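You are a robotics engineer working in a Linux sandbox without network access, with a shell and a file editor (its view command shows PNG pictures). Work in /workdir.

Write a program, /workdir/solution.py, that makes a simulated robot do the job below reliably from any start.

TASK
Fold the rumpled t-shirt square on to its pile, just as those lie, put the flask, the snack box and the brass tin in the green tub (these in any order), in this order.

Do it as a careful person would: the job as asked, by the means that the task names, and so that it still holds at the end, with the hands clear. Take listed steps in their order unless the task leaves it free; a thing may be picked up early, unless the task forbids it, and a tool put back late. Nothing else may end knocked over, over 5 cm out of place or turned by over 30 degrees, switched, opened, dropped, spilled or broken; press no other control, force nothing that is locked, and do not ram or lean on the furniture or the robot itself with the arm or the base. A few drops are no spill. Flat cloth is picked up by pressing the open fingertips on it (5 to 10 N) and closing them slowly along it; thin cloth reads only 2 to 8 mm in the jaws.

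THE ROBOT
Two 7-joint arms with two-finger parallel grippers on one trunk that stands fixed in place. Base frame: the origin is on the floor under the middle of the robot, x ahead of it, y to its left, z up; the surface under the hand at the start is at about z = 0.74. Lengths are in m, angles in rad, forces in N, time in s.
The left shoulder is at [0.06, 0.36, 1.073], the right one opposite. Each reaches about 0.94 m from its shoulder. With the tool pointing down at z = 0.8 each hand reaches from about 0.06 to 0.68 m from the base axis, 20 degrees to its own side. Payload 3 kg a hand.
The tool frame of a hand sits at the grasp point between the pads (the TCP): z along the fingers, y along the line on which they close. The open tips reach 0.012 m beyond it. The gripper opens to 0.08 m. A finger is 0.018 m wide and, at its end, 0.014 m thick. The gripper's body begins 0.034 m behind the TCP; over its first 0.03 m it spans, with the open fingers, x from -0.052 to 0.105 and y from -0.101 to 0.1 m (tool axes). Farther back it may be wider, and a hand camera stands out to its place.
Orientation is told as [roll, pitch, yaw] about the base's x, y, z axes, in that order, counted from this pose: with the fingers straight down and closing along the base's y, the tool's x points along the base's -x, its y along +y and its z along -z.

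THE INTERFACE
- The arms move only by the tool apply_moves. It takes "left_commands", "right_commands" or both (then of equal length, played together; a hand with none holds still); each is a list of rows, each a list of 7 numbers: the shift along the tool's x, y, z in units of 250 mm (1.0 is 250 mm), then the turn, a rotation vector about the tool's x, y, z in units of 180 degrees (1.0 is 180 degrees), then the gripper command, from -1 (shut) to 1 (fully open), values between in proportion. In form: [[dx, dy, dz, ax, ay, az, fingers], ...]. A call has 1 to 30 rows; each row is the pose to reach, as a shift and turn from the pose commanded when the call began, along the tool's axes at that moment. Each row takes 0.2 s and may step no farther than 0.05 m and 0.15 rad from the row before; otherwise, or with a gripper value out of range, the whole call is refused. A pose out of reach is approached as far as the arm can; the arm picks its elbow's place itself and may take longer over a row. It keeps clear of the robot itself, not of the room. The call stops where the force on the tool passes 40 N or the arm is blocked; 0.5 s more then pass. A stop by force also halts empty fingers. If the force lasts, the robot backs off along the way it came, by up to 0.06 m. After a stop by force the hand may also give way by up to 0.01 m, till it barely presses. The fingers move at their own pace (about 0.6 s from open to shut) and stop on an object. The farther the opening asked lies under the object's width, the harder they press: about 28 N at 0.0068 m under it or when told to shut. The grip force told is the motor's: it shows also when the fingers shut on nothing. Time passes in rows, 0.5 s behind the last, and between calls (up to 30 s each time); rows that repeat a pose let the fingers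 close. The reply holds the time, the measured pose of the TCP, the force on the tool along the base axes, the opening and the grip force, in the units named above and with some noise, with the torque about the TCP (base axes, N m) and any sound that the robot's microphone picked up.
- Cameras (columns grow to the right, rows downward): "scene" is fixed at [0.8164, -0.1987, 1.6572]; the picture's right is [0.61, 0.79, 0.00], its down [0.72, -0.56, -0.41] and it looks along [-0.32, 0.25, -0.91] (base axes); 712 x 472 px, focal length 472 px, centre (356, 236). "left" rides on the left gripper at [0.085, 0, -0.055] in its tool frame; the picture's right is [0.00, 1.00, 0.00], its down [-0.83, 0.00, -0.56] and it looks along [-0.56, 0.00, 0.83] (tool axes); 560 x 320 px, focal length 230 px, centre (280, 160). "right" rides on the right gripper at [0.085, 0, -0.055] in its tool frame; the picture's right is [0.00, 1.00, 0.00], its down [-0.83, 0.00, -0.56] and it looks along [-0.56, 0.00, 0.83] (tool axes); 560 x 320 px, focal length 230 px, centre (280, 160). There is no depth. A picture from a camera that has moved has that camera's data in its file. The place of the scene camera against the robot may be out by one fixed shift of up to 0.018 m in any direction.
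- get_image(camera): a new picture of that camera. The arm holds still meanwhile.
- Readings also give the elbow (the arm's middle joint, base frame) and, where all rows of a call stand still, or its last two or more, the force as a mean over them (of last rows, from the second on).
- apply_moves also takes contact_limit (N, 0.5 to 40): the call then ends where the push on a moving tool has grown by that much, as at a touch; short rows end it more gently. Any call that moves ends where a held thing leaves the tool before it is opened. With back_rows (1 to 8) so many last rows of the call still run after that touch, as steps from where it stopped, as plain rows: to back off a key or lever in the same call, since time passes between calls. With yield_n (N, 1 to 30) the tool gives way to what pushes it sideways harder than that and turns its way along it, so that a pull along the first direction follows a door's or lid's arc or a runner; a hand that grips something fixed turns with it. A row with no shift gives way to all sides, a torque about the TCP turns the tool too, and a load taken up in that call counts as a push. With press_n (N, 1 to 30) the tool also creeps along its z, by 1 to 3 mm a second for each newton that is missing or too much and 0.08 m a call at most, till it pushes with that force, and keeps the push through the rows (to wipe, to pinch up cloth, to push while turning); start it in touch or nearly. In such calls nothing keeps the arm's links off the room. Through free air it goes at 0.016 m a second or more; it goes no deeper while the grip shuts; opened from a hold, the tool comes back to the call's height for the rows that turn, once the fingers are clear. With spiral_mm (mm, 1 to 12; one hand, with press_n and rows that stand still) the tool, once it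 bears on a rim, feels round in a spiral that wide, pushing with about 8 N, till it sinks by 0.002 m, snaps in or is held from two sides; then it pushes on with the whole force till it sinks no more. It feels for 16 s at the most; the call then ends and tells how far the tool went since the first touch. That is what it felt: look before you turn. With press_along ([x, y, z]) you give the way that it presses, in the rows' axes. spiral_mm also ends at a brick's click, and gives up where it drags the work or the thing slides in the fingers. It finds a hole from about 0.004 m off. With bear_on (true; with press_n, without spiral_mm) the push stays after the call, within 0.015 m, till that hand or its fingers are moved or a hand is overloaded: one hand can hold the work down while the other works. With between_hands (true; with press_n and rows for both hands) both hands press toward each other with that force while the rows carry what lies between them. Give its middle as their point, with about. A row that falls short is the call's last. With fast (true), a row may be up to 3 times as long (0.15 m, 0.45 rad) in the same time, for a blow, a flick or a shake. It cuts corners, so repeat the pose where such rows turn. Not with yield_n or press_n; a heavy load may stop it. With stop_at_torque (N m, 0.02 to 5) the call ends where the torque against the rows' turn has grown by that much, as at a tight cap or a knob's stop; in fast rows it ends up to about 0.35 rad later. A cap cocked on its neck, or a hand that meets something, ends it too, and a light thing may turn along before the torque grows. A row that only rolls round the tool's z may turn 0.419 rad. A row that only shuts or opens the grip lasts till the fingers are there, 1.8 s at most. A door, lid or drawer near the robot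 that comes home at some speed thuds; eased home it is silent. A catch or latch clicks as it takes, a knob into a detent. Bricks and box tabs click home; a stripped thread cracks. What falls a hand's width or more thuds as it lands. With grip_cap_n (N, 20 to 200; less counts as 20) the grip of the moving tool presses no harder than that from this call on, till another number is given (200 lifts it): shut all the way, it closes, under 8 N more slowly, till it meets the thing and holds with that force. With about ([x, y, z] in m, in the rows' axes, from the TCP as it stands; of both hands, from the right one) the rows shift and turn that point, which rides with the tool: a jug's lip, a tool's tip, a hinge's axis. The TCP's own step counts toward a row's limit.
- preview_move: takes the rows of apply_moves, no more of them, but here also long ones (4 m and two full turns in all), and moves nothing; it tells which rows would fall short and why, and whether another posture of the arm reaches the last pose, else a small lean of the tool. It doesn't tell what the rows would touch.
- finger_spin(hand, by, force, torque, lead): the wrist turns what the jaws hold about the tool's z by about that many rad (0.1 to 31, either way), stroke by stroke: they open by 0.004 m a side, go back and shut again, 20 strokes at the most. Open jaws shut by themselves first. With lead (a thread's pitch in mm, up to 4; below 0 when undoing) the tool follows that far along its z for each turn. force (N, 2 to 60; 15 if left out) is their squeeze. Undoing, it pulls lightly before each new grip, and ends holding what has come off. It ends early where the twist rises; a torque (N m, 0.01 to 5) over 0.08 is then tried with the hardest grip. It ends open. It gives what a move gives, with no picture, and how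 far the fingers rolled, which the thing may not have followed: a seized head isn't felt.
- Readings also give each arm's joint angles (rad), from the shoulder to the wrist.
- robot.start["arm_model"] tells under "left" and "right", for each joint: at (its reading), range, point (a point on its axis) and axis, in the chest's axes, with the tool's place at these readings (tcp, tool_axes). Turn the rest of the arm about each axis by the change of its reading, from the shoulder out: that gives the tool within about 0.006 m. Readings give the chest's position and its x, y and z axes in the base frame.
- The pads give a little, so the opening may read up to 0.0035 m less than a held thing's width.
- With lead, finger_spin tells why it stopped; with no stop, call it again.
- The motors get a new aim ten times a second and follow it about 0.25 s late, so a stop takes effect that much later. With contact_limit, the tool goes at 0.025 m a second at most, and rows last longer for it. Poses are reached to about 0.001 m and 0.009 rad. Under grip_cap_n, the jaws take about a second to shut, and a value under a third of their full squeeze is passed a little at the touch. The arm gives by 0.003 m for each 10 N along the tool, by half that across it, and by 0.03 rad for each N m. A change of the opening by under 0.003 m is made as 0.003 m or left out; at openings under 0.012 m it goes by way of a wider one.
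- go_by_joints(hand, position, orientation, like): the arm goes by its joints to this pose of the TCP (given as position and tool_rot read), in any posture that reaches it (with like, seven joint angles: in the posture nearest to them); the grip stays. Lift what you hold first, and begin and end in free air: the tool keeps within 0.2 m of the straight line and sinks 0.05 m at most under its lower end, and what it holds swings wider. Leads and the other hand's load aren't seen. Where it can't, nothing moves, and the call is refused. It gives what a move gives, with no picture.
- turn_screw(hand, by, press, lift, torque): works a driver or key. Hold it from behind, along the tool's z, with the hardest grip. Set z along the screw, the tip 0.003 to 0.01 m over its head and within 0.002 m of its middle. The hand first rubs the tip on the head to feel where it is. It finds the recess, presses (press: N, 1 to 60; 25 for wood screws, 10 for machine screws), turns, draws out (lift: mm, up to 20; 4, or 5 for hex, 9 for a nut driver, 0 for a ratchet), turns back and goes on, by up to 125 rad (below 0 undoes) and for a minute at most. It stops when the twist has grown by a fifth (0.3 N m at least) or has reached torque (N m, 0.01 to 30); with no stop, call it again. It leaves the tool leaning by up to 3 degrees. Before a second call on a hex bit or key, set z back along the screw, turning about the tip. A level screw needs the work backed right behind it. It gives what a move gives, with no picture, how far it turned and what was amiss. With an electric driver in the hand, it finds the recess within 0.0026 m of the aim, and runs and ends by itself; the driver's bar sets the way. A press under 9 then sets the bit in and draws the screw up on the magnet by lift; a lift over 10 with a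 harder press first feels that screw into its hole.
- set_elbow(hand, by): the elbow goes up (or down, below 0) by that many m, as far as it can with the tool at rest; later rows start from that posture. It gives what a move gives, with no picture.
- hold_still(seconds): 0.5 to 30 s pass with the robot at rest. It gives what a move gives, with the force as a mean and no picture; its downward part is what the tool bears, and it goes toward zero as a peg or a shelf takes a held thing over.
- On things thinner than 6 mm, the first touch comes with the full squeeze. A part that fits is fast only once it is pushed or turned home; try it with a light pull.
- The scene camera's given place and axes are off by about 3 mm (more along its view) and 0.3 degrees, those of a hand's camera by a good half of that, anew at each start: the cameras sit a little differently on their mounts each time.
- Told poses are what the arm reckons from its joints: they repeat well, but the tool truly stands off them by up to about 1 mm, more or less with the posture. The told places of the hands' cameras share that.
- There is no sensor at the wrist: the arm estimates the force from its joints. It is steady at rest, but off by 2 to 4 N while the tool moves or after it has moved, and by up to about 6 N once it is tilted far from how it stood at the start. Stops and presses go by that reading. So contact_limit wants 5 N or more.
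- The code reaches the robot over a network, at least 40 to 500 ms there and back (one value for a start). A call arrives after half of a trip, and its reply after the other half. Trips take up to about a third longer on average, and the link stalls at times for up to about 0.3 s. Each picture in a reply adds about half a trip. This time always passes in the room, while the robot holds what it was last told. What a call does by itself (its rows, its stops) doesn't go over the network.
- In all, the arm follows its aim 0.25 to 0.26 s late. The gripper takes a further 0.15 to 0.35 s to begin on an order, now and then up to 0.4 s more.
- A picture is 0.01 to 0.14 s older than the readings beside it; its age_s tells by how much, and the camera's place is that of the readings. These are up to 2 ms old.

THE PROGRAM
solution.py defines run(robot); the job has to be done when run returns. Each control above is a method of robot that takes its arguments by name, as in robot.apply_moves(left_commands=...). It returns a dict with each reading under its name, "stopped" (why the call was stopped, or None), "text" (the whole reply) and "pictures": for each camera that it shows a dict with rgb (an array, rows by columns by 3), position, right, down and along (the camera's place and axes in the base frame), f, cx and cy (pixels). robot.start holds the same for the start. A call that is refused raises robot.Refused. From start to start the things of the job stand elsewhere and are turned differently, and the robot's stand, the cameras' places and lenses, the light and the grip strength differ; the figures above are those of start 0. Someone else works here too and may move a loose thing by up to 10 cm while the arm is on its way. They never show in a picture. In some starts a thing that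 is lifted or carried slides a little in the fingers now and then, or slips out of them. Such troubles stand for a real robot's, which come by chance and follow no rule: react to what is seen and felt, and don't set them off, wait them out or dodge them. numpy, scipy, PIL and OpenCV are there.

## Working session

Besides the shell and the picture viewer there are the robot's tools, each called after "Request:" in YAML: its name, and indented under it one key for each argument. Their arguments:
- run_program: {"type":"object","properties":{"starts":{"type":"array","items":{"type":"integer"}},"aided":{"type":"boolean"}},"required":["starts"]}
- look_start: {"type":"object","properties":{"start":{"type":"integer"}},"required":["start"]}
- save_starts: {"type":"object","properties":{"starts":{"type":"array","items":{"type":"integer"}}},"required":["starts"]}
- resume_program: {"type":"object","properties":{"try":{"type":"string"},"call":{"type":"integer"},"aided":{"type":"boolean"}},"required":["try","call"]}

Start 0 reads:
time: 0.0
left_position: [0.5966, 0.1919, 1.0028]
left_tool_rot: [0.0, 0.002, 0.0]
left_wrist_force: [0.0, 0.0, 0.0]
left_ft_torque: [0.0, 0.0, 0.0]
left_width: 0.08
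left_finger_force: 0.0
left_joint angles: [0.201, 0.119, 0.105, 2.103, -0.016, 0.92, 0.314]
left_elbow: [0.1752, 0.328, 1.377]
right_position: [0.6251, -0.2679, 1.0223]
right_tool_rot: [0.0, 0.0, 0.0]
right_wrist_force: [0.0, 0.0, 0.0]
right_ft_torque: [0.0, 0.0, 0.0]
right_width: 0.08
right_finger_force: 0.0
right_joint angles: [0.091, 0.122, 0.073, 2.046, -0.01, 0.974, 0.169]
right_elbow: [0.179, -0.343, 1.377]
chest position: [-0.0001, -0.0002, 1.0729]
chest axes: [[1.0, 0.0, 0.0], [0.0, 1.0, 0.0], [0.0, 0.0, 1.0]]
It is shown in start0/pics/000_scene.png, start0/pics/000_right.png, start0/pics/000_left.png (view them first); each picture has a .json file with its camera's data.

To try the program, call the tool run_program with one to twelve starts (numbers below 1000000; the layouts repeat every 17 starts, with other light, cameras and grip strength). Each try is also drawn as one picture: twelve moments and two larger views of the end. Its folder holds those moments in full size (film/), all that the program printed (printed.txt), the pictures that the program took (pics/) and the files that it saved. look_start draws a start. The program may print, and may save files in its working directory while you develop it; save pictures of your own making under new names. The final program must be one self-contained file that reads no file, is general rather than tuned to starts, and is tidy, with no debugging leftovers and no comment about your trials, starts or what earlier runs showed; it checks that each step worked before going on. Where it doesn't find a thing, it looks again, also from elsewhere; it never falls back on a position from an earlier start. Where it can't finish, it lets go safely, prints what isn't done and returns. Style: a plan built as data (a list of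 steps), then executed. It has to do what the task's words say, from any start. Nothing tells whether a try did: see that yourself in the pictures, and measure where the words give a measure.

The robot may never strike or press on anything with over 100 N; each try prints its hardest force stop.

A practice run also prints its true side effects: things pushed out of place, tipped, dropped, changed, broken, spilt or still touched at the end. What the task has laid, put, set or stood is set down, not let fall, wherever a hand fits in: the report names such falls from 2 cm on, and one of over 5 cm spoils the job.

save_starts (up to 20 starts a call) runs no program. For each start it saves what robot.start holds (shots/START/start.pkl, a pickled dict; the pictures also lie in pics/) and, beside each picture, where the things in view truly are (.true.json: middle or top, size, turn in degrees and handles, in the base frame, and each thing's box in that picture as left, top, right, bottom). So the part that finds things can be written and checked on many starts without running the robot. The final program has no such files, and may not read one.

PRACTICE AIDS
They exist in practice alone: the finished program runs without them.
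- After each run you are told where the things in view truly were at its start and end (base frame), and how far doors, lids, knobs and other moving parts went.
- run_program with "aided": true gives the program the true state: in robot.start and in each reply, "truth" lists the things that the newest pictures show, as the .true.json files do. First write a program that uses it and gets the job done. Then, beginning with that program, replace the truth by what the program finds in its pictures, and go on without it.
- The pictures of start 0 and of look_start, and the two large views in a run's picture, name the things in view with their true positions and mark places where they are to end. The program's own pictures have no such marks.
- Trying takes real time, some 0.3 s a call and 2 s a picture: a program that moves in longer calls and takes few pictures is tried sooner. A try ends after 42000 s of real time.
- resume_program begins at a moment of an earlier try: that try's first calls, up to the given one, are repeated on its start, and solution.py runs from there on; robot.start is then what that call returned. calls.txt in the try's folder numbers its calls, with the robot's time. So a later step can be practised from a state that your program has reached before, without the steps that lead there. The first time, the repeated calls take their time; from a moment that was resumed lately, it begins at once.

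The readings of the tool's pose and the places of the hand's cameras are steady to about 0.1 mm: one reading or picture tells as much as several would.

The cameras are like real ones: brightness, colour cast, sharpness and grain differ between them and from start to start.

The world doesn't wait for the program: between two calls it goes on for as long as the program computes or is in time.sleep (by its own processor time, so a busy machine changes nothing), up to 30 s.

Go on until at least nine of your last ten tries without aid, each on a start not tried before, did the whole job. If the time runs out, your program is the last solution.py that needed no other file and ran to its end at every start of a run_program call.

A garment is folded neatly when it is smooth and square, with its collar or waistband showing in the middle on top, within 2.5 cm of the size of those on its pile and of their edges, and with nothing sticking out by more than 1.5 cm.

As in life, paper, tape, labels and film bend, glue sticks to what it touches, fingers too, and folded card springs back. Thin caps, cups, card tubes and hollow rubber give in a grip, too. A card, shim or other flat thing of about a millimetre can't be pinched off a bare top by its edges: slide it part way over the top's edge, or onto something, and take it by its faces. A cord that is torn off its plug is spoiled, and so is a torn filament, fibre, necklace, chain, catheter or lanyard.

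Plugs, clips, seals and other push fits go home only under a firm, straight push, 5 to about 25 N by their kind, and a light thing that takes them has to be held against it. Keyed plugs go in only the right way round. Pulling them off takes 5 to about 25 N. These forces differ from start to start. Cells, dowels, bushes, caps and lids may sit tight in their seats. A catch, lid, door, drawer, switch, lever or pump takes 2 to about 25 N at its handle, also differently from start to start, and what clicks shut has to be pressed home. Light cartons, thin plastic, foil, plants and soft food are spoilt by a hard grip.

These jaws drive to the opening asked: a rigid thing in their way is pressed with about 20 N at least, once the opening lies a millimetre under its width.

```bash
cd /workdir; ls -laR . | head -50; cat start0/pics/*.json; nproc; free -g; python3 -V
```

```text
.:
total 16
drwxr-xr-x  4 agent agent 4096 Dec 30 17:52 .
drwxr-xr-x 22 root  root  4096 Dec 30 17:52 ..
drwxr-xr-x  2 agent agent 4096 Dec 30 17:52 pics
drwxr-xr-x  3 agent agent 4096 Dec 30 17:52 start0

./pics:
total 8
drwxr-xr-x 2 agent agent 4096 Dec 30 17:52 .
drwxr-xr-x 4 agent agent 4096 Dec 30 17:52 ..

./start0:
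total 12
drwxr-xr-x 3 agent agent 4096 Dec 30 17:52 .
drwxr-xr-x 4 agent agent 4096 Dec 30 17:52 ..
drwxr-xr-x 2 agent agent 4096 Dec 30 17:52 pics

./start0/pics:
total 844
drwxr-xr-x 2 agent agent   4096 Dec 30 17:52 .
drwxr-xr-x 3 agent agent   4096 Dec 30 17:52 ..
-rw-r--r-- 1 agent agent    194 Jan  1  1970 000_left.json
-rw-r--r-- 1 agent agent 241958 Jan  1  1970 000_left.png
-rw-r--r-- 1 agent agent    197 Jan  1  1970 000_right.json
-rw-r--r-- 1 agent agent 198735 Jan  1  1970 000_right.png
-rw-r--r-- 1 agent agent    197 Jan  1  1970 000_scene.json
-rw-r--r-- 1 agent agent 393830 Jan  1  1970 000_scene.png
{"position": [0.5122, 0.1923, 1.0574], "right": [0.0008, 1.0, -0.0011], "down": [0.8273, -0.0, 0.5617], "along": [0.5617, -0.0014, -0.8273], "f": 230.5, "cx": 280.0, "cy": 160.0, "age_s": 0.016}{"position": [0.5404, -0.2681, 1.0769], "right": [0.0002, 1.0, -0.0017], "down": [0.8265, 0.0008, 0.5629], "along": [0.5629, -0.0015, -0.8265], "f": 230.5, "cx": 280.0, "cy": 160.0, "age_s": 0.045}{"position": [0.8164, -0.1987, 1.6572], "right": [0.6107, 0.7919, 0.0], "down": [0.7236, -0.558, -0.4062], "along": [-0.3217, 0.2481, -0.9138], "f": 472.0, "cx": 356.0, "cy": 236.0, "age_s": 0.044}2
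               total        used        free      shared  buff/cache   available
Mem:               3           0           3           0           0           3
Swap:              0           0           0
Python 3.13.15
```

View /workdir/start0/pics/000_scene.png

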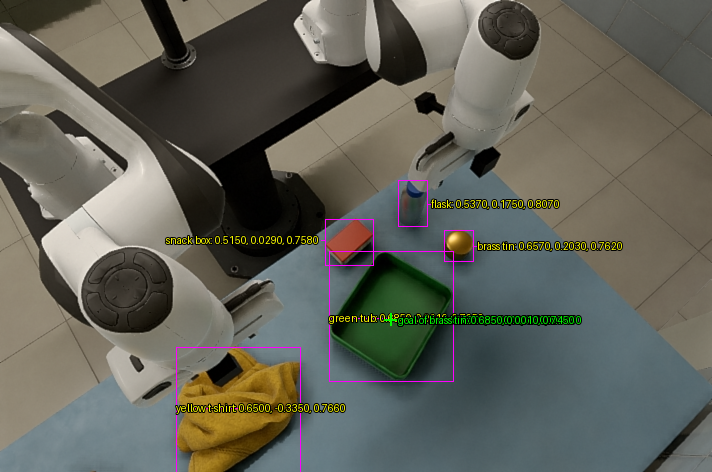

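View /workdir/start0/pics/000_right.png

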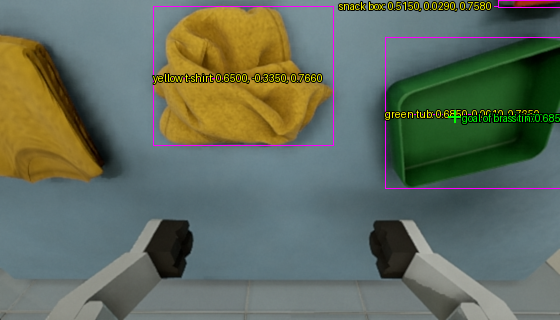

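View /workdir/start0/pics/000_left.png

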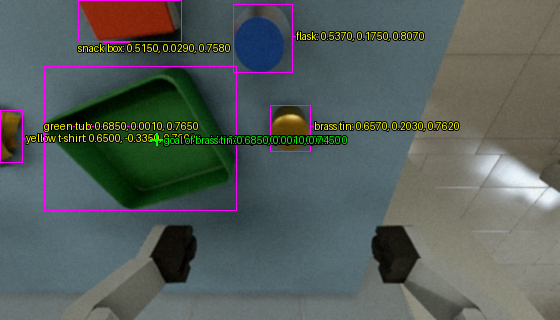

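Request:
save_starts:
  starts: [0,1,2,3,4,5,6,7,8,9,10,11,12,13,14,15,16]

```text
shots/0: start.pkl, pics/000_scene.true.json, pics/000_right.true.json, pics/000_left.true.json
shots/1: start.pkl, pics/000_scene.true.json, pics/000_right.true.json, pics/000_left.true.json
shots/2: start.pkl, pics/000_scene.true.json, pics/000_right.true.json, pics/000_left.true.json
shots/3: start.pkl, pics/000_scene.true.json, pics/000_right.true.json, pics/000_left.true.json
shots/4: start.pkl, pics/000_scene.true.json, pics/000_right.true.json, pics/000_left.true.json
shots/5: start.pkl, pics/000_scene.true.json, pics/000_right.true.json, pics/000_left.true.json
shots/6: start.pkl, pics/000_scene.true.json, pics/000_right.true.json, pics/000_left.true.json
shots/7: start.pkl, pics/000_scene.true.json, pics/000_right.true.json, pics/000_left.true.json
shots/8: start.pkl, pics/000_scene.true.json, pics/000_right.true.json, pics/000_left.true.json
shots/9: start.pkl, pics/000_scene.true.json, pics/000_right.true.json, pics/000_left.true.json
shots/10: start.pkl, pics/000_scene.true.json, pics/000_right.true.json, pics/000_left.true.json
shots/11: start.pkl, pics/000_scene.true.json, pics/000_right.true.json, pics/000_left.true.json
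shots/12: start.pkl, pics/000_scene.true.json, pics/000_right.true.json, pics/000_left.true.json
shots/13: start.pkl, pics/000_scene.true.json, pics/000_right.true.json, pics/000_left.true.json
shots/14: start.pkl, pics/000_scene.true.json, pics/000_right.true.json, pics/000_left.true.json
shots/15: start.pkl, pics/000_scene.true.json, pics/000_right.true.json, pics/000_left.true.json
shots/16: start.pkl, pics/000_scene.true.json, pics/000_right.true.json, pics/000_left.true.json
```

```bash
cd /workdir; ls shots/0 shots/0/pics; cat shots/0/pics/*.true.json; python3 -c "
import pickle
d=pickle.load(open('shots/0/start.pkl','rb'))
for k,v in d.items():
    if k=='pictures':
        for c,p in v.items(): print(c,{a:(b if a!='rgb' else b.shape) for a,b in p.items()})
    else: print(k,v)
"; pip list 2>/dev/null
```

```text
shots/0:
pics
start.pkl

shots/0/pics:
000_left.json
000_left.png
000_left.true.json
000_right.json
000_right.png
000_right.true.json
000_scene.json
000_scene.png
000_scene.true.json
{"time_s": 0.0, "things": [{"name": "yellow t-shirt", "centre": [0.65, -0.335, 0.766], "corners": [[0.712, -0.239, 0.748], [0.552, -0.271, 0.745], [0.568, -0.394, 0.771], [0.721, -0.45, 0.747]], "top_z": 0.813, "own_corners": [[0.665, -0.347, 0.741], [0.648, -0.282, 0.741], [0.637, -0.241, 0.745], [0.693, -0.424, 0.741]], "lies_open": 0.24, "neck": [0.681, -0.225, 0.741], "box": [0, 110, 22, 162]}, {"name": "flask", "centre": [0.537, 0.175, 0.807], "size": [0.05, 0.05, 0.135], "yaw": 142.0, "tilt": 0, "foot_top_z": [0.74, 0.875], "box": [233, 4, 292, 72]}, {"name": "school basket", "top": [0.685, 0.001, 0.745], "size": [0.162, 0.192], "yaw": -160.0}, {"name": "snack box", "centre": [0.515, 0.029, 0.758], "size": [0.053, 0.088, 0.036], "yaw": 6.0, "tilt": 0, "foot_top_z": [0.74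, 0.776], "box": [78, 0, 181, 41]}, {"name": "brass tin", "centre": [0.657, 0.203, 0.762], "size": [0.054, 0.054, 0.044], "yaw": 45.0, "tilt": 0, "foot_top_z": [0.74, 0.784], "box": [270, 105, 310, 151]}, {"name": "green tub", "centre": [0.685, 0.001, 0.765], "size": [0.17, 0.2, 0.05], "yaw": -160.0, "tilt": 0, "foot_top_z": [0.74, 0.79], "box": [44, 66, 236, 210]}]}{"time_s": 0.0, "things": [{"name": "yellow t-shirt", "centre": [0.65, -0.335, 0.766], "corners": [[0.712, -0.239, 0.748], [0.552, -0.271, 0.745], [0.568, -0.394, 0.771], [0.721, -0.45, 0.747]], "top_z": 0.813, "own_corners": [[0.665, -0.347, 0.741], [0.648, -0.282, 0.741], [0.637, -0.241, 0.745], [0.693, -0.424, 0.741]], "lies_open": 0.24, "neck": [0.681, -0.225, 0.741], "box": [153, 6, 333, 145]}, {"name": "flask", "centre": [0.537, 0.175, 0.807], "size": [0.05, 0.05, 0.135], "yaw": 142.0, "tilt": 0, "foot_top_z": [0.74, 0.875]}, {"name": "school basket", "top": [0.685, 0.001, 0.745], "size": [0.162, 0.192], "yaw": -160.0}, {"name": "snack box", "centre": [0.515, 0.029, 0.758], "size": [0.053, 0.088, 0.036], "yaw": 6.0, "tilt": 0, "foot_top_z": [0.74, 0.776], "box": [498, 0, 560, 7]}, {"name": "brass tin", "centre": [0.657, 0.203, 0.762], "size": [0.054, 0.054, 0.044], "yaw": 45.0, "tilt": 0, "foot_top_z": [0.74, 0.784]}, {"name": "green tub", "centre": [0.685, 0.001, 0.765], "size": [0.17, 0.2, 0.05], "yaw": -160.0, "tilt": 0, "foot_top_z": [0.74, 0.79], "box": [385, 37, 560, 188]}]}{"time_s": 0.0, "things": [{"name": "yellow t-shirt", "centre": [0.65, -0.335, 0.766], "corners": [[0.712, -0.239, 0.748], [0.552, -0.271, 0.745], [0.568, -0.394, 0.771], [0.721, -0.45, 0.747]], "top_z": 0.813, "own_corners": [[0.665, -0.347, 0.741], [0.648, -0.282, 0.741], [0.637, -0.241, 0.745], [0.693, -0.424, 0.741]], "lies_open":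 0.24, "neck": [0.681, -0.225, 0.741], "box": [176, 347, 300, 472]}, {"name": "flask", "centre": [0.537, 0.175, 0.807], "size": [0.05, 0.05, 0.135], "yaw": 142.0, "tilt": 0, "foot_top_z": [0.74, 0.875], "box": [398, 180, 427, 226]}, {"name": "school basket", "top": [0.685, 0.001, 0.745], "size": [0.162, 0.192], "yaw": -160.0}, {"name": "snack box", "centre": [0.515, 0.029, 0.758], "size": [0.053, 0.088, 0.036], "yaw": 6.0, "tilt": 0, "foot_top_z": [0.74, 0.776], "box": [325, 219, 373, 265]}, {"name": "brass tin", "centre": [0.657, 0.203, 0.762], "size": [0.054, 0.054, 0.044], "yaw": 45.0, "tilt": 0, "foot_top_z": [0.74, 0.784], "box": [444, 230, 473, 261]}, {"name": "green tub", "centre": [0.685, 0.001, 0.765], "size": [0.17, 0.2, 0.05], "yaw": -160.0, "tilt": 0, "foot_top_z": [0.74, 0.79], "box": [329, 251, 453, 381]}]}stopped None
text time: 0.0
left_position: [0.5966, 0.1919, 1.0028]
left_tool_rot: [0.0, 0.002, 0.0]
left_wrist_force: [0.0, 0.0, 0.0]
left_ft_torque: [0.0, 0.0, 0.0]
left_width: 0.08
left_finger_force: 0.0
left_joint angles: [0.201, 0.119, 0.105, 2.103, -0.016, 0.92, 0.314]
left_elbow: [0.1752, 0.328, 1.377]
right_position: [0.6251, -0.2679, 1.0223]
right_tool_rot: [0.0, 0.0, 0.0]
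right_wrist_force: [0.0, 0.0, 0.0]
right_ft_torque: [0.0, 0.0, 0.0]
right_width: 0.08
right_finger_force: 0.0
right_joint angles: [0.091, 0.122, 0.073, 2.046, -0.01, 0.974, 0.169]
right_elbow: [0.179, -0.343, 1.377]
chest position: [-0.0001, -0.0002, 1.0729]
chest axes: [[1.0, 0.0, 0.0], [0.0, 1.0, 0.0], [0.0, 0.0, 1.0]]
time 0.0
left_position [0.5966, 0.1919, 1.0028]
left_tool_rot [0.0, 0.002, 0.0]
left_wrist_force [0.0, 0.0, 0.0]
left_ft_torque [0.0, 0.0, 0.0]
left_width 0.08
left_finger_force 0.0
left_joint angles [0.201, 0.119, 0.105, 2.103, -0.016, 0.92, 0.314]
left_elbow [0.1752, 0.328, 1.377]
right_position [0.6251, -0.2679, 1.0223]
right_tool_rot [0.0, 0.0, 0.0]
right_wrist_force [0.0, 0.0, 0.0]
right_ft_torque [0.0, 0.0, 0.0]
right_width 0.08
right_finger_force 0.0
right_joint angles [0.091, 0.122, 0.073, 2.046, -0.01, 0.974, 0.169]
right_elbow [0.179, -0.343, 1.377]
chest position [-0.0001, -0.0002, 1.0729]
chest axes [[1.0, 0.0, 0.0], [0.0, 1.0, 0.0], [0.0, 0.0, 1.0]]
scene {'position': array([ 0.8164, -0.1987,  1.6572]), 'right': array([0.6107, 0.7919, 0.    ]), 'down': array([ 0.7236, -0.558 , -0.4062]), 'along': array([-0.3217,  0.2481, -0.9138]), 'f': 472.0, 'cx': 356.0, 'cy': 236.0, 'age_s': 0.044, 'rgb': (472, 712, 3)}
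right {'position': array([ 0.5404, -0.2681,  1.0769]), 'right': array([ 2.0e-04,  1.0e+00, -1.7e-03]), 'down': array([8.265e-01, 8.000e-04, 5.629e-01]), 'along': array([ 0.5629, -0.0015, -0.8265]), 'f': 230.5, 'cx': 280.0, 'cy': 160.0, 'age_s': 0.045, 'rgb': (320, 560, 3)}
left {'position': array([0.5122, 0.1923, 1.0574]), 'right': array([ 8.0e-04,  1.0e+00, -1.1e-03]), 'down': array([ 0.8273, -0.    ,  0.5617]), 'along': array([ 0.5617, -0.0014, -0.8273]), 'f': 230.5, 'cx': 280.0, 'cy': 160.0, 'age_s': 0.016, 'rgb': (320, 560, 3)}
arm_model {'left': {'at': [0.20106, 0.11903, 0.10507, 2.10399, -0.01623, 0.92049, 0.31451], 'range': [[-2.86234, 2.86234], [-1.72788, 1.72788], [-2.86234, 2.86234], [0.10472, 3.03687], [-2.86234, 2.86234], [-0.57596, 3.12414], [-3.64774, 2.07694]], 'point': [[0.06, 0.36, 0.0], [0.06, 0.36, 0.0], [0.0967, 0.3525, 0.3138], [0.1748, 0.3278, 0.304], [0.5131, 0.2189, 0.1368], [0.5131, 0.2189, 0.1368], [0.5967, 0.1917, 0.0297]], 'axis': [[0.0, 0.0, -1.0], [0.1997, 0.9798, 0.0], [-0.1163, 0.0237, -0.9929], [0.3007, 0.9536, -0.0125], [-0.7561, 0.2464, 0.6063], [0.3101, 0.9507, 0.0005], [0.0009, -0.0008, 1.0]], 'slides': [False, False, False, False, False, False, False], 'tcp': [0.5966, 0.1918, -0.0703], 'tool_axes': [[-1.0, 0.0008, 0.0009], [0.0008, 1.0, 0.0008], [-0.0009, 0.0008, -1.0]]}, 'right': {'at': [0.09093, 0.12252, 0.07278, 2.045, -0.01082, 0.97424, 0.1693], 'range': [[-2.86234, 2.86234], [-1.72788, 1.72788], [-2.86234, 2.86234], [0.10472, 3.03687], [-2.86234, 2.86234], [-0.57596, 3.12414], [-3.64774, 2.07694]], 'point': [[0.06, -0.36, 0.0], [0.06, -0.36, 0.0], [0.0985, -0.3565, 0.3136], [0.1792, -0.3431, 0.3036], [0.5382, -0.2827, 0.1562], [0.5382, -0.2827, 0.1562], [0.625, -0.2679, 0.0492]], 'axis': [[0.0, 0.0, 1.0], [-0.0908, 0.9959, 0.0],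 [0.1217, 0.0111, 0.9925], [-0.1624, 0.9867, 0.0089], [0.8156, 0.1393, -0.5616], [-0.1683, 0.9857, 0.0], [0.0002, 0.0, -1.0]], 'slides': [False, False, False, False, False, False, False], 'tcp': [0.625, -0.2679, -0.0508], 'tool_axes': [[-1.0, 0.0003, -0.0002], [0.0003, 1.0, 0.0], [0.0002, 0.0, -1.0]]}}
```

```bash
cd /workdir; mkdir -p dev view; cat > dev/sheet.py <<'E'
import pickle,json,numpy as np,cv2
for g in range(0,17,3):
    rows=[]
    for s in range(g,min(g+3,17)):
        d=pickle.load(open(f'shots/{s}/start.pkl','rb'))['pictures']
        im=np.zeros((472,712+2*413,3),np.uint8)
        im[:,:712]=d['scene']['rgb']
        im[:236,712:712+413]=cv2.resize(d['right']['rgb'],(413,236))
        im[236:,712:712+413]=cv2.resize(d['left']['rgb'],(413,236))
        im=im[:,:712+413].copy()
        cv2.putText(im,str(s),(10,30),0,1,(255,0,0),2)
        rows.append(im)
    cv2.imwrite(f'view/sheet{g}.jpg',np.vstack(rows)[:,:,::-1])
for s in range(17):
    seen={}
    for c in ['scene','left','right']:
        for t in json.load(open(f'shots/{s}/pics/000_{c}.true.json'))['things']:
            t.pop('box',None); seen[t['name']]=t
    d=pickle.load(open(f'shots/{s}/start.pkl','rb'))
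    print('==',s,d['left_position'],d['right_position'],d['chest position'],d['pictures']['scene']['position'])
    for k,t in seen.items():
        if k=='school basket': continue
        print('  ',k,{a:b for a,b in t.items() if a in('centre','size','yaw','top_z','lies_open','foot_top_z','top')})
E
python3 dev/sheet.py
```

```text
== 0 [0.5966, 0.1919, 1.0028] [0.6251, -0.2679, 1.0223] [-0.0001, -0.0002, 1.0729] [ 0.8164 -0.1987  1.6572]
   yellow t-shirt {'centre': [0.65, -0.335, 0.766], 'top_z': 0.813, 'lies_open': 0.24}
   flask {'centre': [0.537, 0.175, 0.807], 'size': [0.05, 0.05, 0.135], 'yaw': 142.0, 'foot_top_z': [0.74, 0.875]}
   snack box {'centre': [0.515, 0.029, 0.758], 'size': [0.053, 0.088, 0.036], 'yaw': 6.0, 'foot_top_z': [0.74, 0.776]}
   brass tin {'centre': [0.657, 0.203, 0.762], 'size': [0.054, 0.054, 0.044], 'yaw': 45.0, 'foot_top_z': [0.74, 0.784]}
   green tub {'centre': [0.685, 0.001, 0.765], 'size': [0.17, 0.2, 0.05], 'yaw': -160.0, 'foot_top_z': [0.74, 0.79]}
== 1 [0.5944, 0.2636, 1.0411] [0.6285, -0.2904, 1.0894] [-0.0001, 0.0001, 1.0732] [0.8543 0.0134 1.6945]
   yellow t-shirt {'centre': [0.707, -0.273, 0.766], 'top_z': 0.813, 'lies_open': 0.24}
   flask {'centre': [0.471, 0.152, 0.807], 'size': [0.05, 0.05, 0.135], 'yaw': -46.0, 'foot_top_z': [0.74, 0.875]}
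   snack box {'centre': [0.59, -0.054, 0.758], 'size': [0.053, 0.088, 0.036], 'yaw': 79.0, 'foot_top_z': [0.74, 0.776]}
   brass tin {'centre': [0.853, 0.014, 0.762], 'size': [0.054, 0.054, 0.044], 'yaw': -51.0, 'foot_top_z': [0.74, 0.784]}
   green tub {'centre': [0.67, 0.167, 0.765], 'size': [0.17, 0.2, 0.05], 'yaw': 174.0, 'foot_top_z': [0.74, 0.79]}
   folded yellow t-shirt {'centre': [0.641, -0.605, 0.771], 'size': [0.189, 0.229, 0.021], 'yaw': -89.0, 'foot_top_z': [0.761, 0.782]}
== 2 [0.5368, 0.1072, 1.016] [0.4722, -0.3296, 1.0615] [0.0, 0.0001, 1.073] [ 0.5986 -0.0286  1.7944]
   yellow t-shirt {'centre': [0.476, -0.342, 0.766], 'top_z': 0.813, 'lies_open': 0.24}
   flask {'centre': [0.313, 0.033, 0.807], 'size': [0.05, 0.05, 0.135], 'yaw': -108.0, 'foot_top_z': [0.74, 0.875]}
   snack box {'centre': [0.309, -0.107, 0.758], 'size': [0.053, 0.088, 0.036], 'yaw': 75.0, 'foot_top_z': [0.74, 0.776]}
   brass tin {'centre': [0.814, -0.009, 0.762], 'size': [0.054, 0.054, 0.044], 'yaw': 2.0, 'foot_top_z': [0.74, 0.784]}
   green tub {'centre': [0.509, -0.042, 0.765], 'size': [0.17, 0.2, 0.05], 'yaw': 68.0, 'foot_top_z': [0.74, 0.79]}
   folded yellow t-shirt {'centre': [0.491, -0.655, 0.771], 'size': [0.189, 0.229, 0.021], 'yaw': -89.0, 'foot_top_z': [0.761, 0.782]}
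== 3 [0.6283, 0.252, 1.1032] [0.5804, -0.3213, 1.0146] [-0.0, -0.0, 1.0729] [3.6560e-01 6.0000e-04 1.7858e+00]
   yellow t-shirt {'centre': [0.62, -0.268, 0.766], 'top_z': 0.813, 'lies_open': 0.24}
   flask {'centre': [0.406, 0.26, 0.807], 'size': [0.05, 0.05, 0.135], 'yaw': 123.0, 'foot_top_z': [0.74, 0.875]}
   snack box {'centre': [0.401, 0.111, 0.758], 'size': [0.053, 0.088, 0.036], 'yaw': 69.0, 'foot_top_z': [0.74, 0.776]}
   brass tin {'centre': [0.749, -0.051, 0.762], 'size': [0.054, 0.054, 0.044], 'yaw': -110.0, 'foot_top_z': [0.74, 0.784]}
   folded yellow t-shirt {'centre': [0.54, -0.613, 0.75], 'size': [0.189, 0.229, 0.021], 'yaw': -91.0, 'foot_top_z': [0.738, 0.762]}
   green tub {'centre': [0.557, 0.04, 0.765], 'size': [0.17, 0.2, 0.05], 'yaw': -177.0, 'foot_top_z': [0.74, 0.79]}
== 4 [0.5917, 0.2531, 1.0899] [0.5104, -0.2629, 1.0341] [-0.0002, 0.0002, 1.073] [ 0.6787 -0.216   1.748 ]
   yellow t-shirt {'centre': [0.66, -0.171, 0.766], 'top_z': 0.813, 'lies_open': 0.24}
   flask {'centre': [0.504, 0.239, 0.807], 'size': [0.05, 0.05, 0.135], 'yaw': -168.0, 'foot_top_z': [0.74, 0.875]}
   snack box {'centre': [0.529, -0.001, 0.758], 'size': [0.053, 0.088, 0.036], 'yaw': -23.0, 'foot_top_z': [0.74, 0.776]}
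   brass tin {'centre': [0.896, 0.083, 0.762], 'size': [0.054, 0.054, 0.044], 'yaw': 16.0, 'foot_top_z': [0.74, 0.784]}
   green tub {'centre': [0.721, 0.122, 0.765], 'size': [0.17, 0.2, 0.05], 'yaw': 68.0, 'foot_top_z': [0.74, 0.79]}
   folded yellow t-shirt {'centre': [0.69, -0.564, 0.75], 'size': [0.189, 0.229, 0.021], 'yaw': -91.0, 'foot_top_z': [0.738, 0.762]}
== 5 [0.4976, 0.1905, 1.055] [0.495, -0.1997, 1.025] [0.0001, -0.0003, 1.073] [ 0.1072 -0.0266  1.6838]
   yellow t-shirt {'centre': [0.497, -0.245, 0.766], 'top_z': 0.813, 'lies_open': 0.24}
   flask {'centre': [0.333, 0.144, 0.807], 'size': [0.05, 0.05, 0.135], 'yaw': 19.0, 'foot_top_z': [0.74, 0.875]}
   snack box {'centre': [0.389, -0.044, 0.758], 'size': [0.053, 0.088, 0.036], 'yaw': -123.0, 'foot_top_z': [0.74, 0.776]}
   brass tin {'centre': [0.733, -0.047, 0.762], 'size': [0.054, 0.054, 0.044], 'yaw': -88.0, 'foot_top_z': [0.74, 0.784]}
   green tub {'centre': [0.487, 0.232, 0.765], 'size': [0.17, 0.2, 0.05], 'yaw': 4.0, 'foot_top_z': [0.74, 0.79]}
   folded yellow t-shirt {'centre': [0.491, -0.555, 0.771], 'size': [0.189, 0.229, 0.021], 'yaw': -89.0, 'foot_top_z': [0.761, 0.782]}
== 6 [0.6255, 0.1325, 1.0712] [0.4267, -0.3272, 1.06] [-0.0003, 0.0001, 1.0731] [ 0.7045 -0.4438  2.1138]
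   yellow t-shirt {'centre': [0.496, -0.408, 0.766], 'top_z': 0.813, 'lies_open': 0.24}
   flask {'centre': [0.439, 0.141, 0.807], 'size': [0.05, 0.05, 0.135], 'yaw': 67.0, 'foot_top_z': [0.74, 0.875]}
   snack box {'centre': [0.546, 0.118, 0.758], 'size': [0.053, 0.088, 0.036], 'yaw': 142.0, 'foot_top_z': [0.74, 0.776]}
   brass tin {'centre': [0.836, -0.016, 0.762], 'size': [0.054, 0.054, 0.044], 'yaw': 65.0, 'foot_top_z': [0.74, 0.784]}
   green tub {'centre': [0.547, -0.11, 0.765], 'size': [0.17, 0.2, 0.05], 'yaw': -69.0, 'foot_top_z': [0.74, 0.79]}
== 7 [0.6406, 0.0414, 0.9954] [0.4634, -0.3442, 1.017] [0.0001, 0.0, 1.0728] [0.1586 0.0743 1.7358]
   yellow t-shirt {'centre': [0.443, -0.406, 0.766], 'top_z': 0.813, 'lies_open': 0.24}
   flask {'centre': [0.398, 0.18, 0.807], 'size': [0.05, 0.05, 0.135], 'yaw': 69.0, 'foot_top_z': [0.74, 0.875]}
   snack box {'centre': [0.313, -0.227, 0.758], 'size': [0.053, 0.088, 0.036], 'yaw': -90.0, 'foot_top_z': [0.74, 0.776]}
   brass tin {'centre': [0.65, -0.011, 0.762], 'size': [0.054, 0.054, 0.044], 'yaw': 97.0, 'foot_top_z': [0.74, 0.784]}
   green tub {'centre': [0.431, 0.002, 0.765], 'size': [0.17, 0.2, 0.05], 'yaw': 168.0, 'foot_top_z': [0.74, 0.79]}
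   folded yellow t-shirt {'centre': [0.441, -0.705, 0.771], 'size': [0.189, 0.229, 0.021], 'yaw': -89.0, 'foot_top_z': [0.761, 0.782]}
== 8 [0.6115, 0.1063, 1.1002] [0.5659, -0.2997, 1.0283] [-0.0, 0.0, 1.073] [ 0.3194 -0.0109  1.7038]
   yellow t-shirt {'centre': [0.41, -0.21, 0.766], 'top_z': 0.813, 'lies_open': 0.24}
   flask {'centre': [0.569, -0.049, 0.807], 'size': [0.05, 0.05, 0.135], 'yaw': -75.0, 'foot_top_z': [0.74, 0.875]}
   snack box {'centre': [0.292, -0.015, 0.758], 'size': [0.053, 0.088, 0.036], 'yaw': 82.0, 'foot_top_z': [0.74, 0.776]}
   brass tin {'centre': [0.656, -0.074, 0.762], 'size': [0.054, 0.054, 0.044], 'yaw': 96.0, 'foot_top_z': [0.74, 0.784]}
   green tub {'centre': [0.495, 0.155, 0.765], 'size': [0.17, 0.2, 0.05], 'yaw': 8.0, 'foot_top_z': [0.74, 0.79]}
   folded yellow t-shirt {'centre': [0.44, -0.613, 0.75], 'size': [0.189, 0.229, 0.021], 'yaw': -91.0, 'foot_top_z': [0.738, 0.762]}
== 9 [0.5397, 0.0001, 1.0725] [0.4216, -0.475, 1.0535] [-0.0, -0.0, 1.0731] [ 0.2904 -0.1217  1.762 ]
   yellow t-shirt {'centre': [0.547, -0.424, 0.766], 'top_z': 0.813, 'lies_open': 0.24}
   flask {'centre': [0.546, -0.174, 0.807], 'size': [0.05, 0.05, 0.135], 'yaw': -6.0, 'foot_top_z': [0.74, 0.875]}
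   snack box {'centre': [0.347, -0.253, 0.758], 'size': [0.053, 0.088, 0.036], 'yaw': 57.0, 'foot_top_z': [0.74, 0.776]}
   brass tin {'centre': [0.644, -0.095, 0.762], 'size': [0.054, 0.054, 0.044], 'yaw': 102.0, 'foot_top_z': [0.74, 0.784]}
   green tub {'centre': [0.416, 0.075, 0.765], 'size': [0.17, 0.2, 0.05], 'yaw': 171.0, 'foot_top_z': [0.74, 0.79]}
   folded yellow t-shirt {'centre': [0.49, -0.763, 0.75], 'size': [0.189, 0.229, 0.021], 'yaw': -91.0, 'foot_top_z': [0.738, 0.762]}
== 10 [0.6594, 0.2056, 1.0474] [0.5713, -0.3014, 1.0603] [0.0001, 0.0, 1.0731] [0.4723 0.0086 1.852 ]
   yellow t-shirt {'centre': [0.582, -0.363, 0.766], 'top_z': 0.813, 'lies_open': 0.24}
   flask {'centre': [0.431, 0.264, 0.807], 'size': [0.05, 0.05, 0.135], 'yaw': -178.0, 'foot_top_z': [0.74, 0.875]}
   snack box {'centre': [0.375, -0.066, 0.758], 'size': [0.053, 0.088, 0.036], 'yaw': -18.0, 'foot_top_z': [0.74, 0.776]}
   brass tin {'centre': [0.862, -0.048, 0.762], 'size': [0.054, 0.054, 0.044], 'yaw': 168.0, 'foot_top_z': [0.74, 0.784]}
   green tub {'centre': [0.584, -0.006, 0.765], 'size': [0.17, 0.2, 0.05], 'yaw': 21.0, 'foot_top_z': [0.74, 0.79]}
== 11 [0.4066, 0.0549, 1.097] [0.5746, -0.3812, 1.0275] [-0.0001, -0.0, 1.0731] [0.6752 0.0436 1.715 ]
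   yellow t-shirt {'centre': [0.653, -0.319, 0.766], 'top_z': 0.813, 'lies_open': 0.24}
   flask {'centre': [0.411, -0.135, 0.807], 'size': [0.05, 0.05, 0.135], 'yaw': 118.0, 'foot_top_z': [0.74, 0.875]}
   snack box {'centre': [0.416, -0.008, 0.758], 'size': [0.053, 0.088, 0.036], 'yaw': 171.0, 'foot_top_z': [0.74, 0.776]}
   brass tin {'centre': [0.834, -0.154, 0.762], 'size': [0.054, 0.054, 0.044], 'yaw': -19.0, 'foot_top_z': [0.74, 0.784]}
   green tub {'centre': [0.604, 0.049, 0.765], 'size': [0.17, 0.2, 0.05], 'yaw': -84.0, 'foot_top_z': [0.74, 0.79]}
   folded yellow t-shirt {'centre': [0.59, -0.714, 0.75], 'size': [0.189, 0.229, 0.021], 'yaw': -91.0, 'foot_top_z': [0.738, 0.762]}
== 12 [0.6018, -0.0066, 1.1024] [0.443, -0.3704, 1.0646] [-0.0001, 0.0002, 1.0728] [ 0.0296 -0.0157  1.7087]
   yellow t-shirt {'centre': [0.482, -0.397, 0.766], 'top_z': 0.813, 'lies_open': 0.24}
   flask {'centre': [0.326, -0.249, 0.807], 'size': [0.05, 0.05, 0.135], 'yaw': 26.0, 'foot_top_z': [0.74, 0.875]}
   snack box {'centre': [0.544, -0.064, 0.758], 'size': [0.053, 0.088, 0.036], 'yaw': 108.0, 'foot_top_z': [0.74, 0.776]}
   brass tin {'centre': [0.364, -0.154, 0.762], 'size': [0.054, 0.054, 0.044], 'yaw': 177.0, 'foot_top_z': [0.74, 0.784]}
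   green tub {'centre': [0.435, 0.178, 0.765], 'size': [0.17, 0.2, 0.05], 'yaw': 36.0, 'foot_top_z': [0.74, 0.79]}
   folded yellow t-shirt {'centre': [0.491, -0.705, 0.771], 'size': [0.189, 0.229, 0.021], 'yaw': -89.0, 'foot_top_z': [0.761, 0.782]}
== 13 [0.6018, 0.2204, 1.0003] [0.546, -0.348, 1.0163] [-0.0, -0.0001, 1.0731] [ 0.7118 -0.1206  1.7249]
   yellow t-shirt {'centre': [0.545, -0.273, 0.766], 'top_z': 0.813, 'lies_open': 0.24}
   flask {'centre': [0.521, -0.096, 0.807], 'size': [0.05, 0.05, 0.135], 'yaw': -171.0, 'foot_top_z': [0.74, 0.875]}
   snack box {'centre': [0.35, -0.061, 0.758], 'size': [0.053, 0.088, 0.036], 'yaw': 126.0, 'foot_top_z': [0.74, 0.776]}
   brass tin {'centre': [0.695, 0.068, 0.762], 'size': [0.054, 0.054, 0.044], 'yaw': -139.0, 'foot_top_z': [0.74, 0.784]}
   green tub {'centre': [0.504, 0.211, 0.765], 'size': [0.17, 0.2, 0.05], 'yaw': -28.0, 'foot_top_z': [0.74, 0.79]}
   folded yellow t-shirt {'centre': [0.49, -0.613, 0.75], 'size': [0.189, 0.229, 0.021], 'yaw': -91.0, 'foot_top_z': [0.738, 0.762]}
== 14 [0.6397, 0.233, 1.0006] [0.5872, -0.2667, 1.0698] [-0.0001, 0.0, 1.0729] [ 0.1294 -0.0817  1.668 ]
   yellow t-shirt {'centre': [0.495, -0.291, 0.766], 'top_z': 0.813, 'lies_open': 0.24}
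   flask {'centre': [0.366, 0.088, 0.807], 'size': [0.05, 0.05, 0.135], 'yaw': -38.0, 'foot_top_z': [0.74, 0.875]}
   snack box {'centre': [0.443, 0.259, 0.758], 'size': [0.053, 0.088, 0.036], 'yaw': -164.0, 'foot_top_z': [0.74, 0.776]}
   brass tin {'centre': [0.727, 0.161, 0.762], 'size': [0.054, 0.054, 0.044], 'yaw': -166.0, 'foot_top_z': [0.74, 0.784]}
   green tub {'centre': [0.536, 0.027, 0.765], 'size': [0.17, 0.2, 0.05], 'yaw': -178.0, 'foot_top_z': [0.74, 0.79]}
== 15 [0.4472, 0.5234, 1.0685] [0.4816, -0.4048, 1.1032] [0.0, -0.0001, 1.0732] [0.561  0.0595 1.8885]
   yellow t-shirt {'centre': [0.472, -0.487, 0.766], 'top_z': 0.813, 'lies_open': 0.24}
   flask {'centre': [0.409, 0.043, 0.807], 'size': [0.05, 0.05, 0.135], 'yaw': 23.0, 'foot_top_z': [0.74, 0.875]}
   snack box {'centre': [0.319, -0.224, 0.758], 'size': [0.053, 0.088, 0.036], 'yaw': -173.0, 'foot_top_z': [0.74, 0.776]}
   brass tin {'centre': [0.758, 0.016, 0.762], 'size': [0.054, 0.054, 0.044], 'yaw': 85.0, 'foot_top_z': [0.74, 0.784]}
== 16 [0.5715, 0.3652, 1.0331] [0.6316, -0.1888, 0.998] [0.0002, -0.0001, 1.0731] [ 0.5795 -0.0077  1.7631]
   yellow t-shirt {'centre': [0.568, -0.167, 0.766], 'top_z': 0.813, 'lies_open': 0.24}
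   flask {'centre': [0.465, 0.322, 0.807], 'size': [0.05, 0.05, 0.135], 'yaw': -146.0, 'foot_top_z': [0.74, 0.875]}
   snack box {'centre': [0.414, 0.128, 0.758], 'size': [0.053, 0.088, 0.036], 'yaw': -132.0, 'foot_top_z': [0.74, 0.776]}
   brass tin {'centre': [0.815, 0.121, 0.762], 'size': [0.054, 0.054, 0.044], 'yaw': -67.0, 'foot_top_z': [0.74, 0.784]}
   green tub {'centre': [0.609, 0.123, 0.765], 'size': [0.17, 0.2, 0.05], 'yaw': 22.0, 'foot_top_z': [0.74, 0.79]}
   folded yellow t-shirt {'centre': [0.591, -0.555, 0.771], 'size': [0.189, 0.229, 0.021], 'yaw': -89.0, 'foot_top_z': [0.761, 0.782]}
```

View /workdir/view/sheet0.jpg

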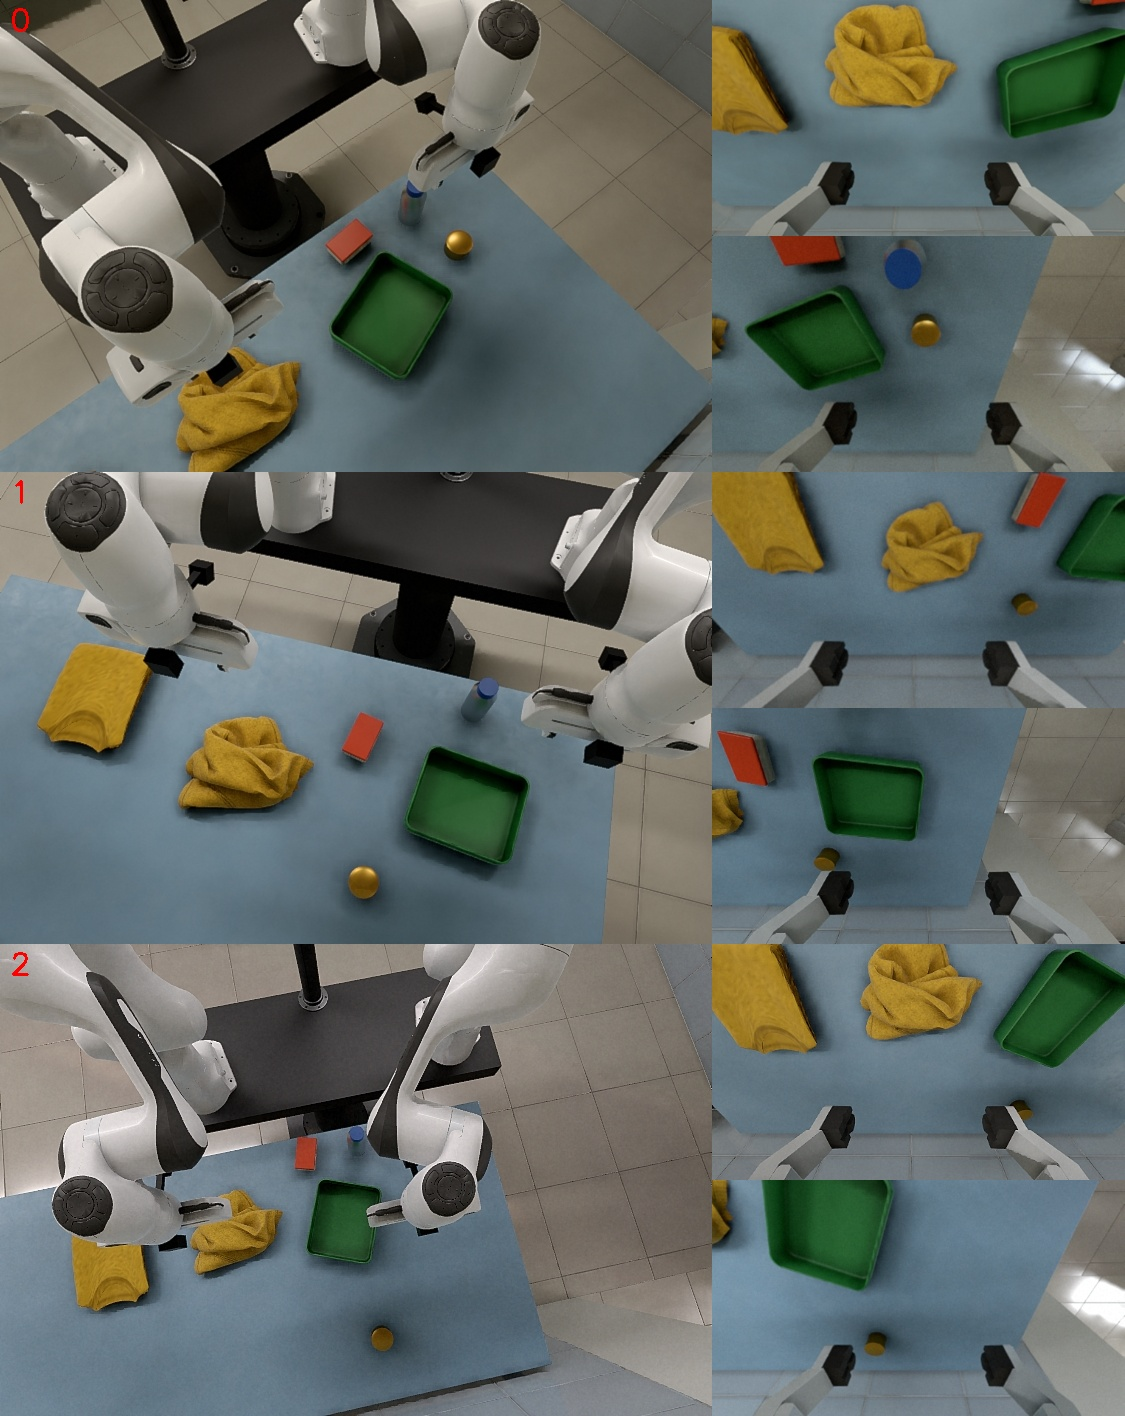

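View /workdir/view/sheet3.jpg

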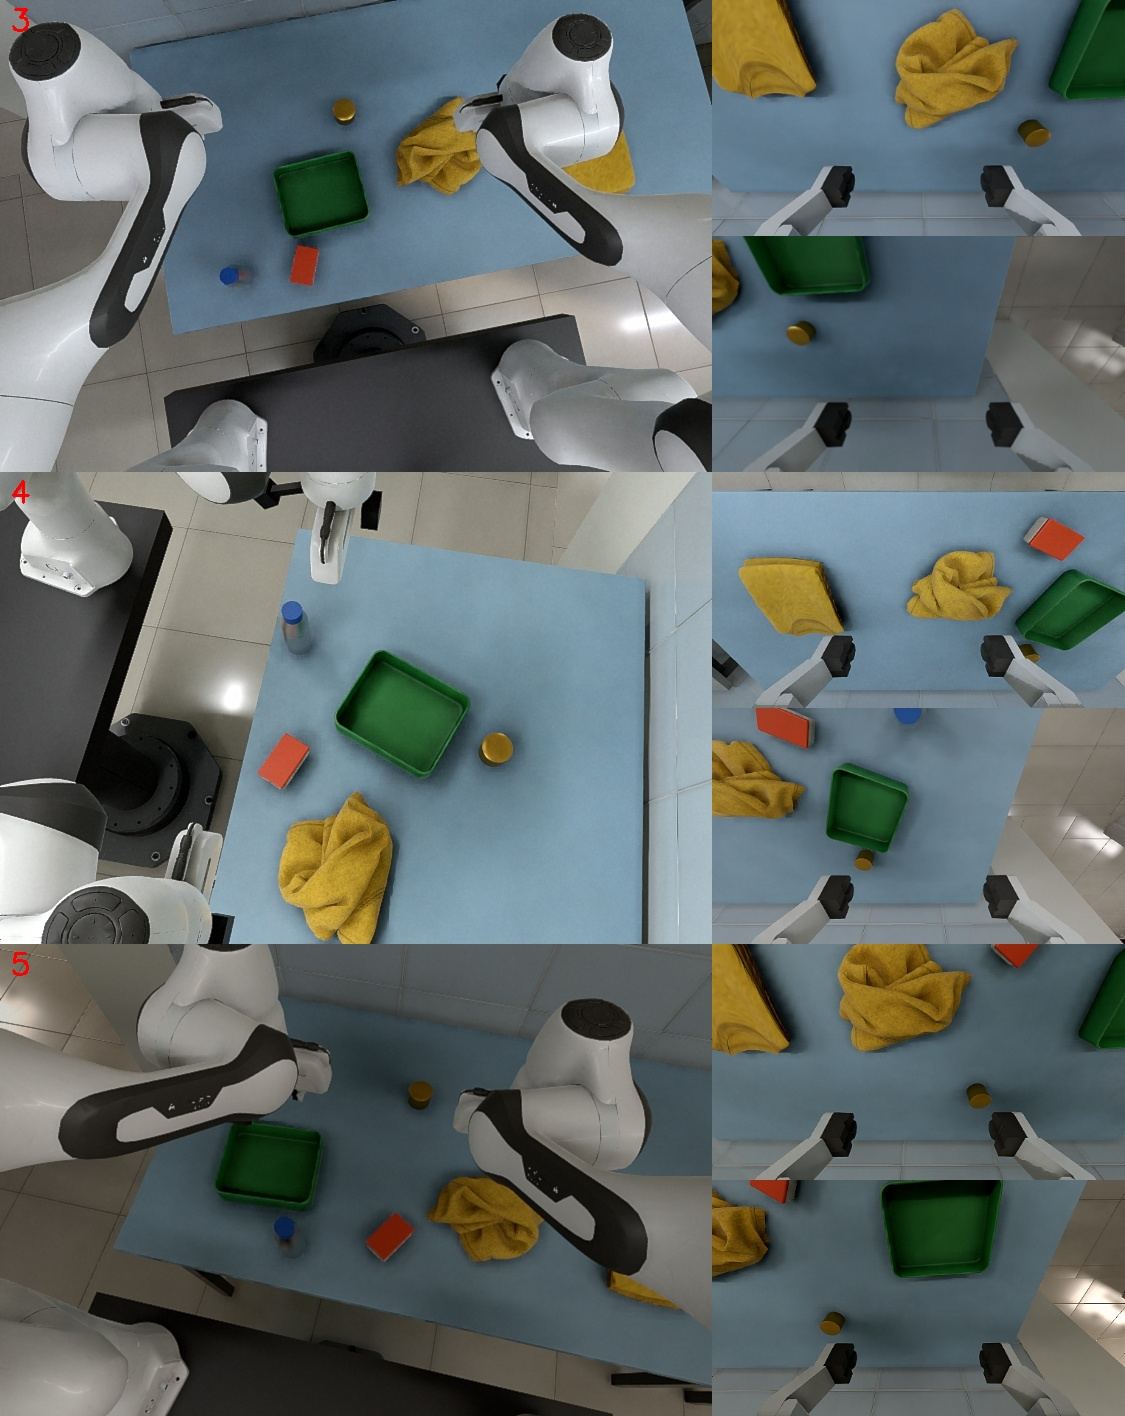

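```bash
cd /workdir; for s in 1 3; do python3 -c "
import json
for c in ['scene','right']:
  for t in json.load(open('shots/$s/pics/000_'+c+'.true.json'))['things']:
    if 'shirt' in t['name']: print(c,t)
"; done; python3 -c "import torch" ; python3 -c "import mujoco"; which gcc g++ cc clang; python3 -c "
import pkgutil; print([m.name for m in pkgutil.iter_modules() if 'site-packages' in str(m.module_finder)])"
```

```text
scene {'name': 'yellow t-shirt', 'centre': [0.707, -0.273, 0.766], 'corners': [[0.811, -0.359, 0.747], [0.736, -0.162, 0.748], [0.594, -0.243, 0.745], [0.648, -0.354, 0.771]], 'top_z': 0.813, 'own_corners': [[0.725, -0.279, 0.741], [0.688, -0.223, 0.741], [0.665, -0.188, 0.745], [0.776, -0.343, 0.741]], 'lies_open': 0.24, 'neck': [0.701, -0.158, 0.741], 'box': [178, 244, 314, 337]}
scene {'name': 'folded yellow t-shirt', 'centre': [0.641, -0.605, 0.771], 'size': [0.189, 0.229, 0.021], 'yaw': -89.0, 'tilt': 0, 'foot_top_z': [0.761, 0.782], 'box': [37, 171, 150, 280]}
right {'name': 'yellow t-shirt', 'centre': [0.707, -0.273, 0.766], 'corners': [[0.811, -0.359, 0.747], [0.736, -0.162, 0.748], [0.594, -0.243, 0.745], [0.648, -0.354, 0.771]], 'top_z': 0.813, 'own_corners': [[0.725, -0.279, 0.741], [0.688, -0.223, 0.741], [0.665, -0.188, 0.745], [0.776, -0.343, 0.741]], 'lies_open': 0.24, 'neck': [0.701, -0.158, 0.741], 'box': [230, 40, 368, 163]}
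right {'name': 'folded yellow t-shirt', 'centre': [0.641, -0.605, 0.771], 'size': [0.189, 0.229, 0.021], 'yaw': -89.0, 'tilt': 0, 'foot_top_z': [0.761, 0.782], 'box': [0, 0, 151, 139]}
scene {'name': 'yellow t-shirt', 'centre': [0.62, -0.268, 0.766], 'corners': [[0.737, -0.335, 0.747], [0.628, -0.154, 0.748], [0.503, -0.258, 0.745], [0.576, -0.359, 0.771]], 'top_z': 0.813, 'own_corners': [[0.638, -0.271, 0.741], [0.592, -0.222, 0.741], [0.563, -0.192, 0.745], [0.7, -0.325, 0.741]], 'lies_open': 0.24, 'neck': [0.594, -0.156, 0.741], 'box': [395, 97, 482, 195]}
scene {'name': 'folded yellow t-shirt', 'centre': [0.541, -0.605, 0.771], 'size': [0.189, 0.229, 0.021], 'yaw': -89.0, 'tilt': 0, 'foot_top_z': [0.761, 0.782], 'box': [561, 129, 635, 193]}
scene {'name': 'folded yellow t-shirt', 'centre': [0.54, -0.613, 0.75], 'size': [0.189, 0.229, 0.021], 'yaw': -91.0, 'tilt': 0, 'foot_top_z': [0.738, 0.762], 'box': [612, 187, 631, 194]}
right {'name': 'yellow t-shirt', 'centre': [0.62, -0.268, 0.766], 'corners': [[0.737, -0.335, 0.747], [0.628, -0.154, 0.748], [0.503, -0.258, 0.745], [0.576, -0.359, 0.771]], 'top_z': 0.813, 'own_corners': [[0.638, -0.271, 0.741], [0.592, -0.222, 0.741], [0.563, -0.192, 0.745], [0.7, -0.325, 0.741]], 'lies_open': 0.24, 'neck': [0.594, -0.156, 0.741], 'box': [248, 12, 415, 175]}
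right {'name': 'folded yellow t-shirt', 'centre': [0.541, -0.605, 0.771], 'size': [0.189, 0.229, 0.021], 'yaw': -89.0, 'tilt': 0, 'foot_top_z': [0.761, 0.782], 'box': [0, 0, 141, 134]}
right {'name': 'folded yellow t-shirt', 'centre': [0.54, -0.613, 0.75], 'size': [0.189, 0.229, 0.021], 'yaw': -91.0, 'tilt': 0, 'foot_top_z': [0.738, 0.762], 'box': [92, 0, 141, 113]}
['OpenGL', 'PIL', 'absl', 'etils', 'fsspec', 'glfw', 'importlib_resources', 'mujoco', 'numpy', 'scipy', 'typing_extensions', 'zipp']Traceback (most recent call last):
  File "<string>", line 1, in <module>
    import torch
ModuleNotFoundError: No module named 'torch'
which: no gcc in (/usr/local/sbin:/usr/local/bin:/usr/sbin:/usr/bin:/sbin:/bin)
which: no g++ in (/usr/local/sbin:/usr/local/bin:/usr/sbin:/usr/bin:/sbin:/bin)
which: no cc in (/usr/local/sbin:/usr/local/bin:/usr/sbin:/usr/bin:/sbin:/bin)
which: no clang in (/usr/local/sbin:/usr/local/bin:/usr/sbin:/usr/bin:/sbin:/bin)
```

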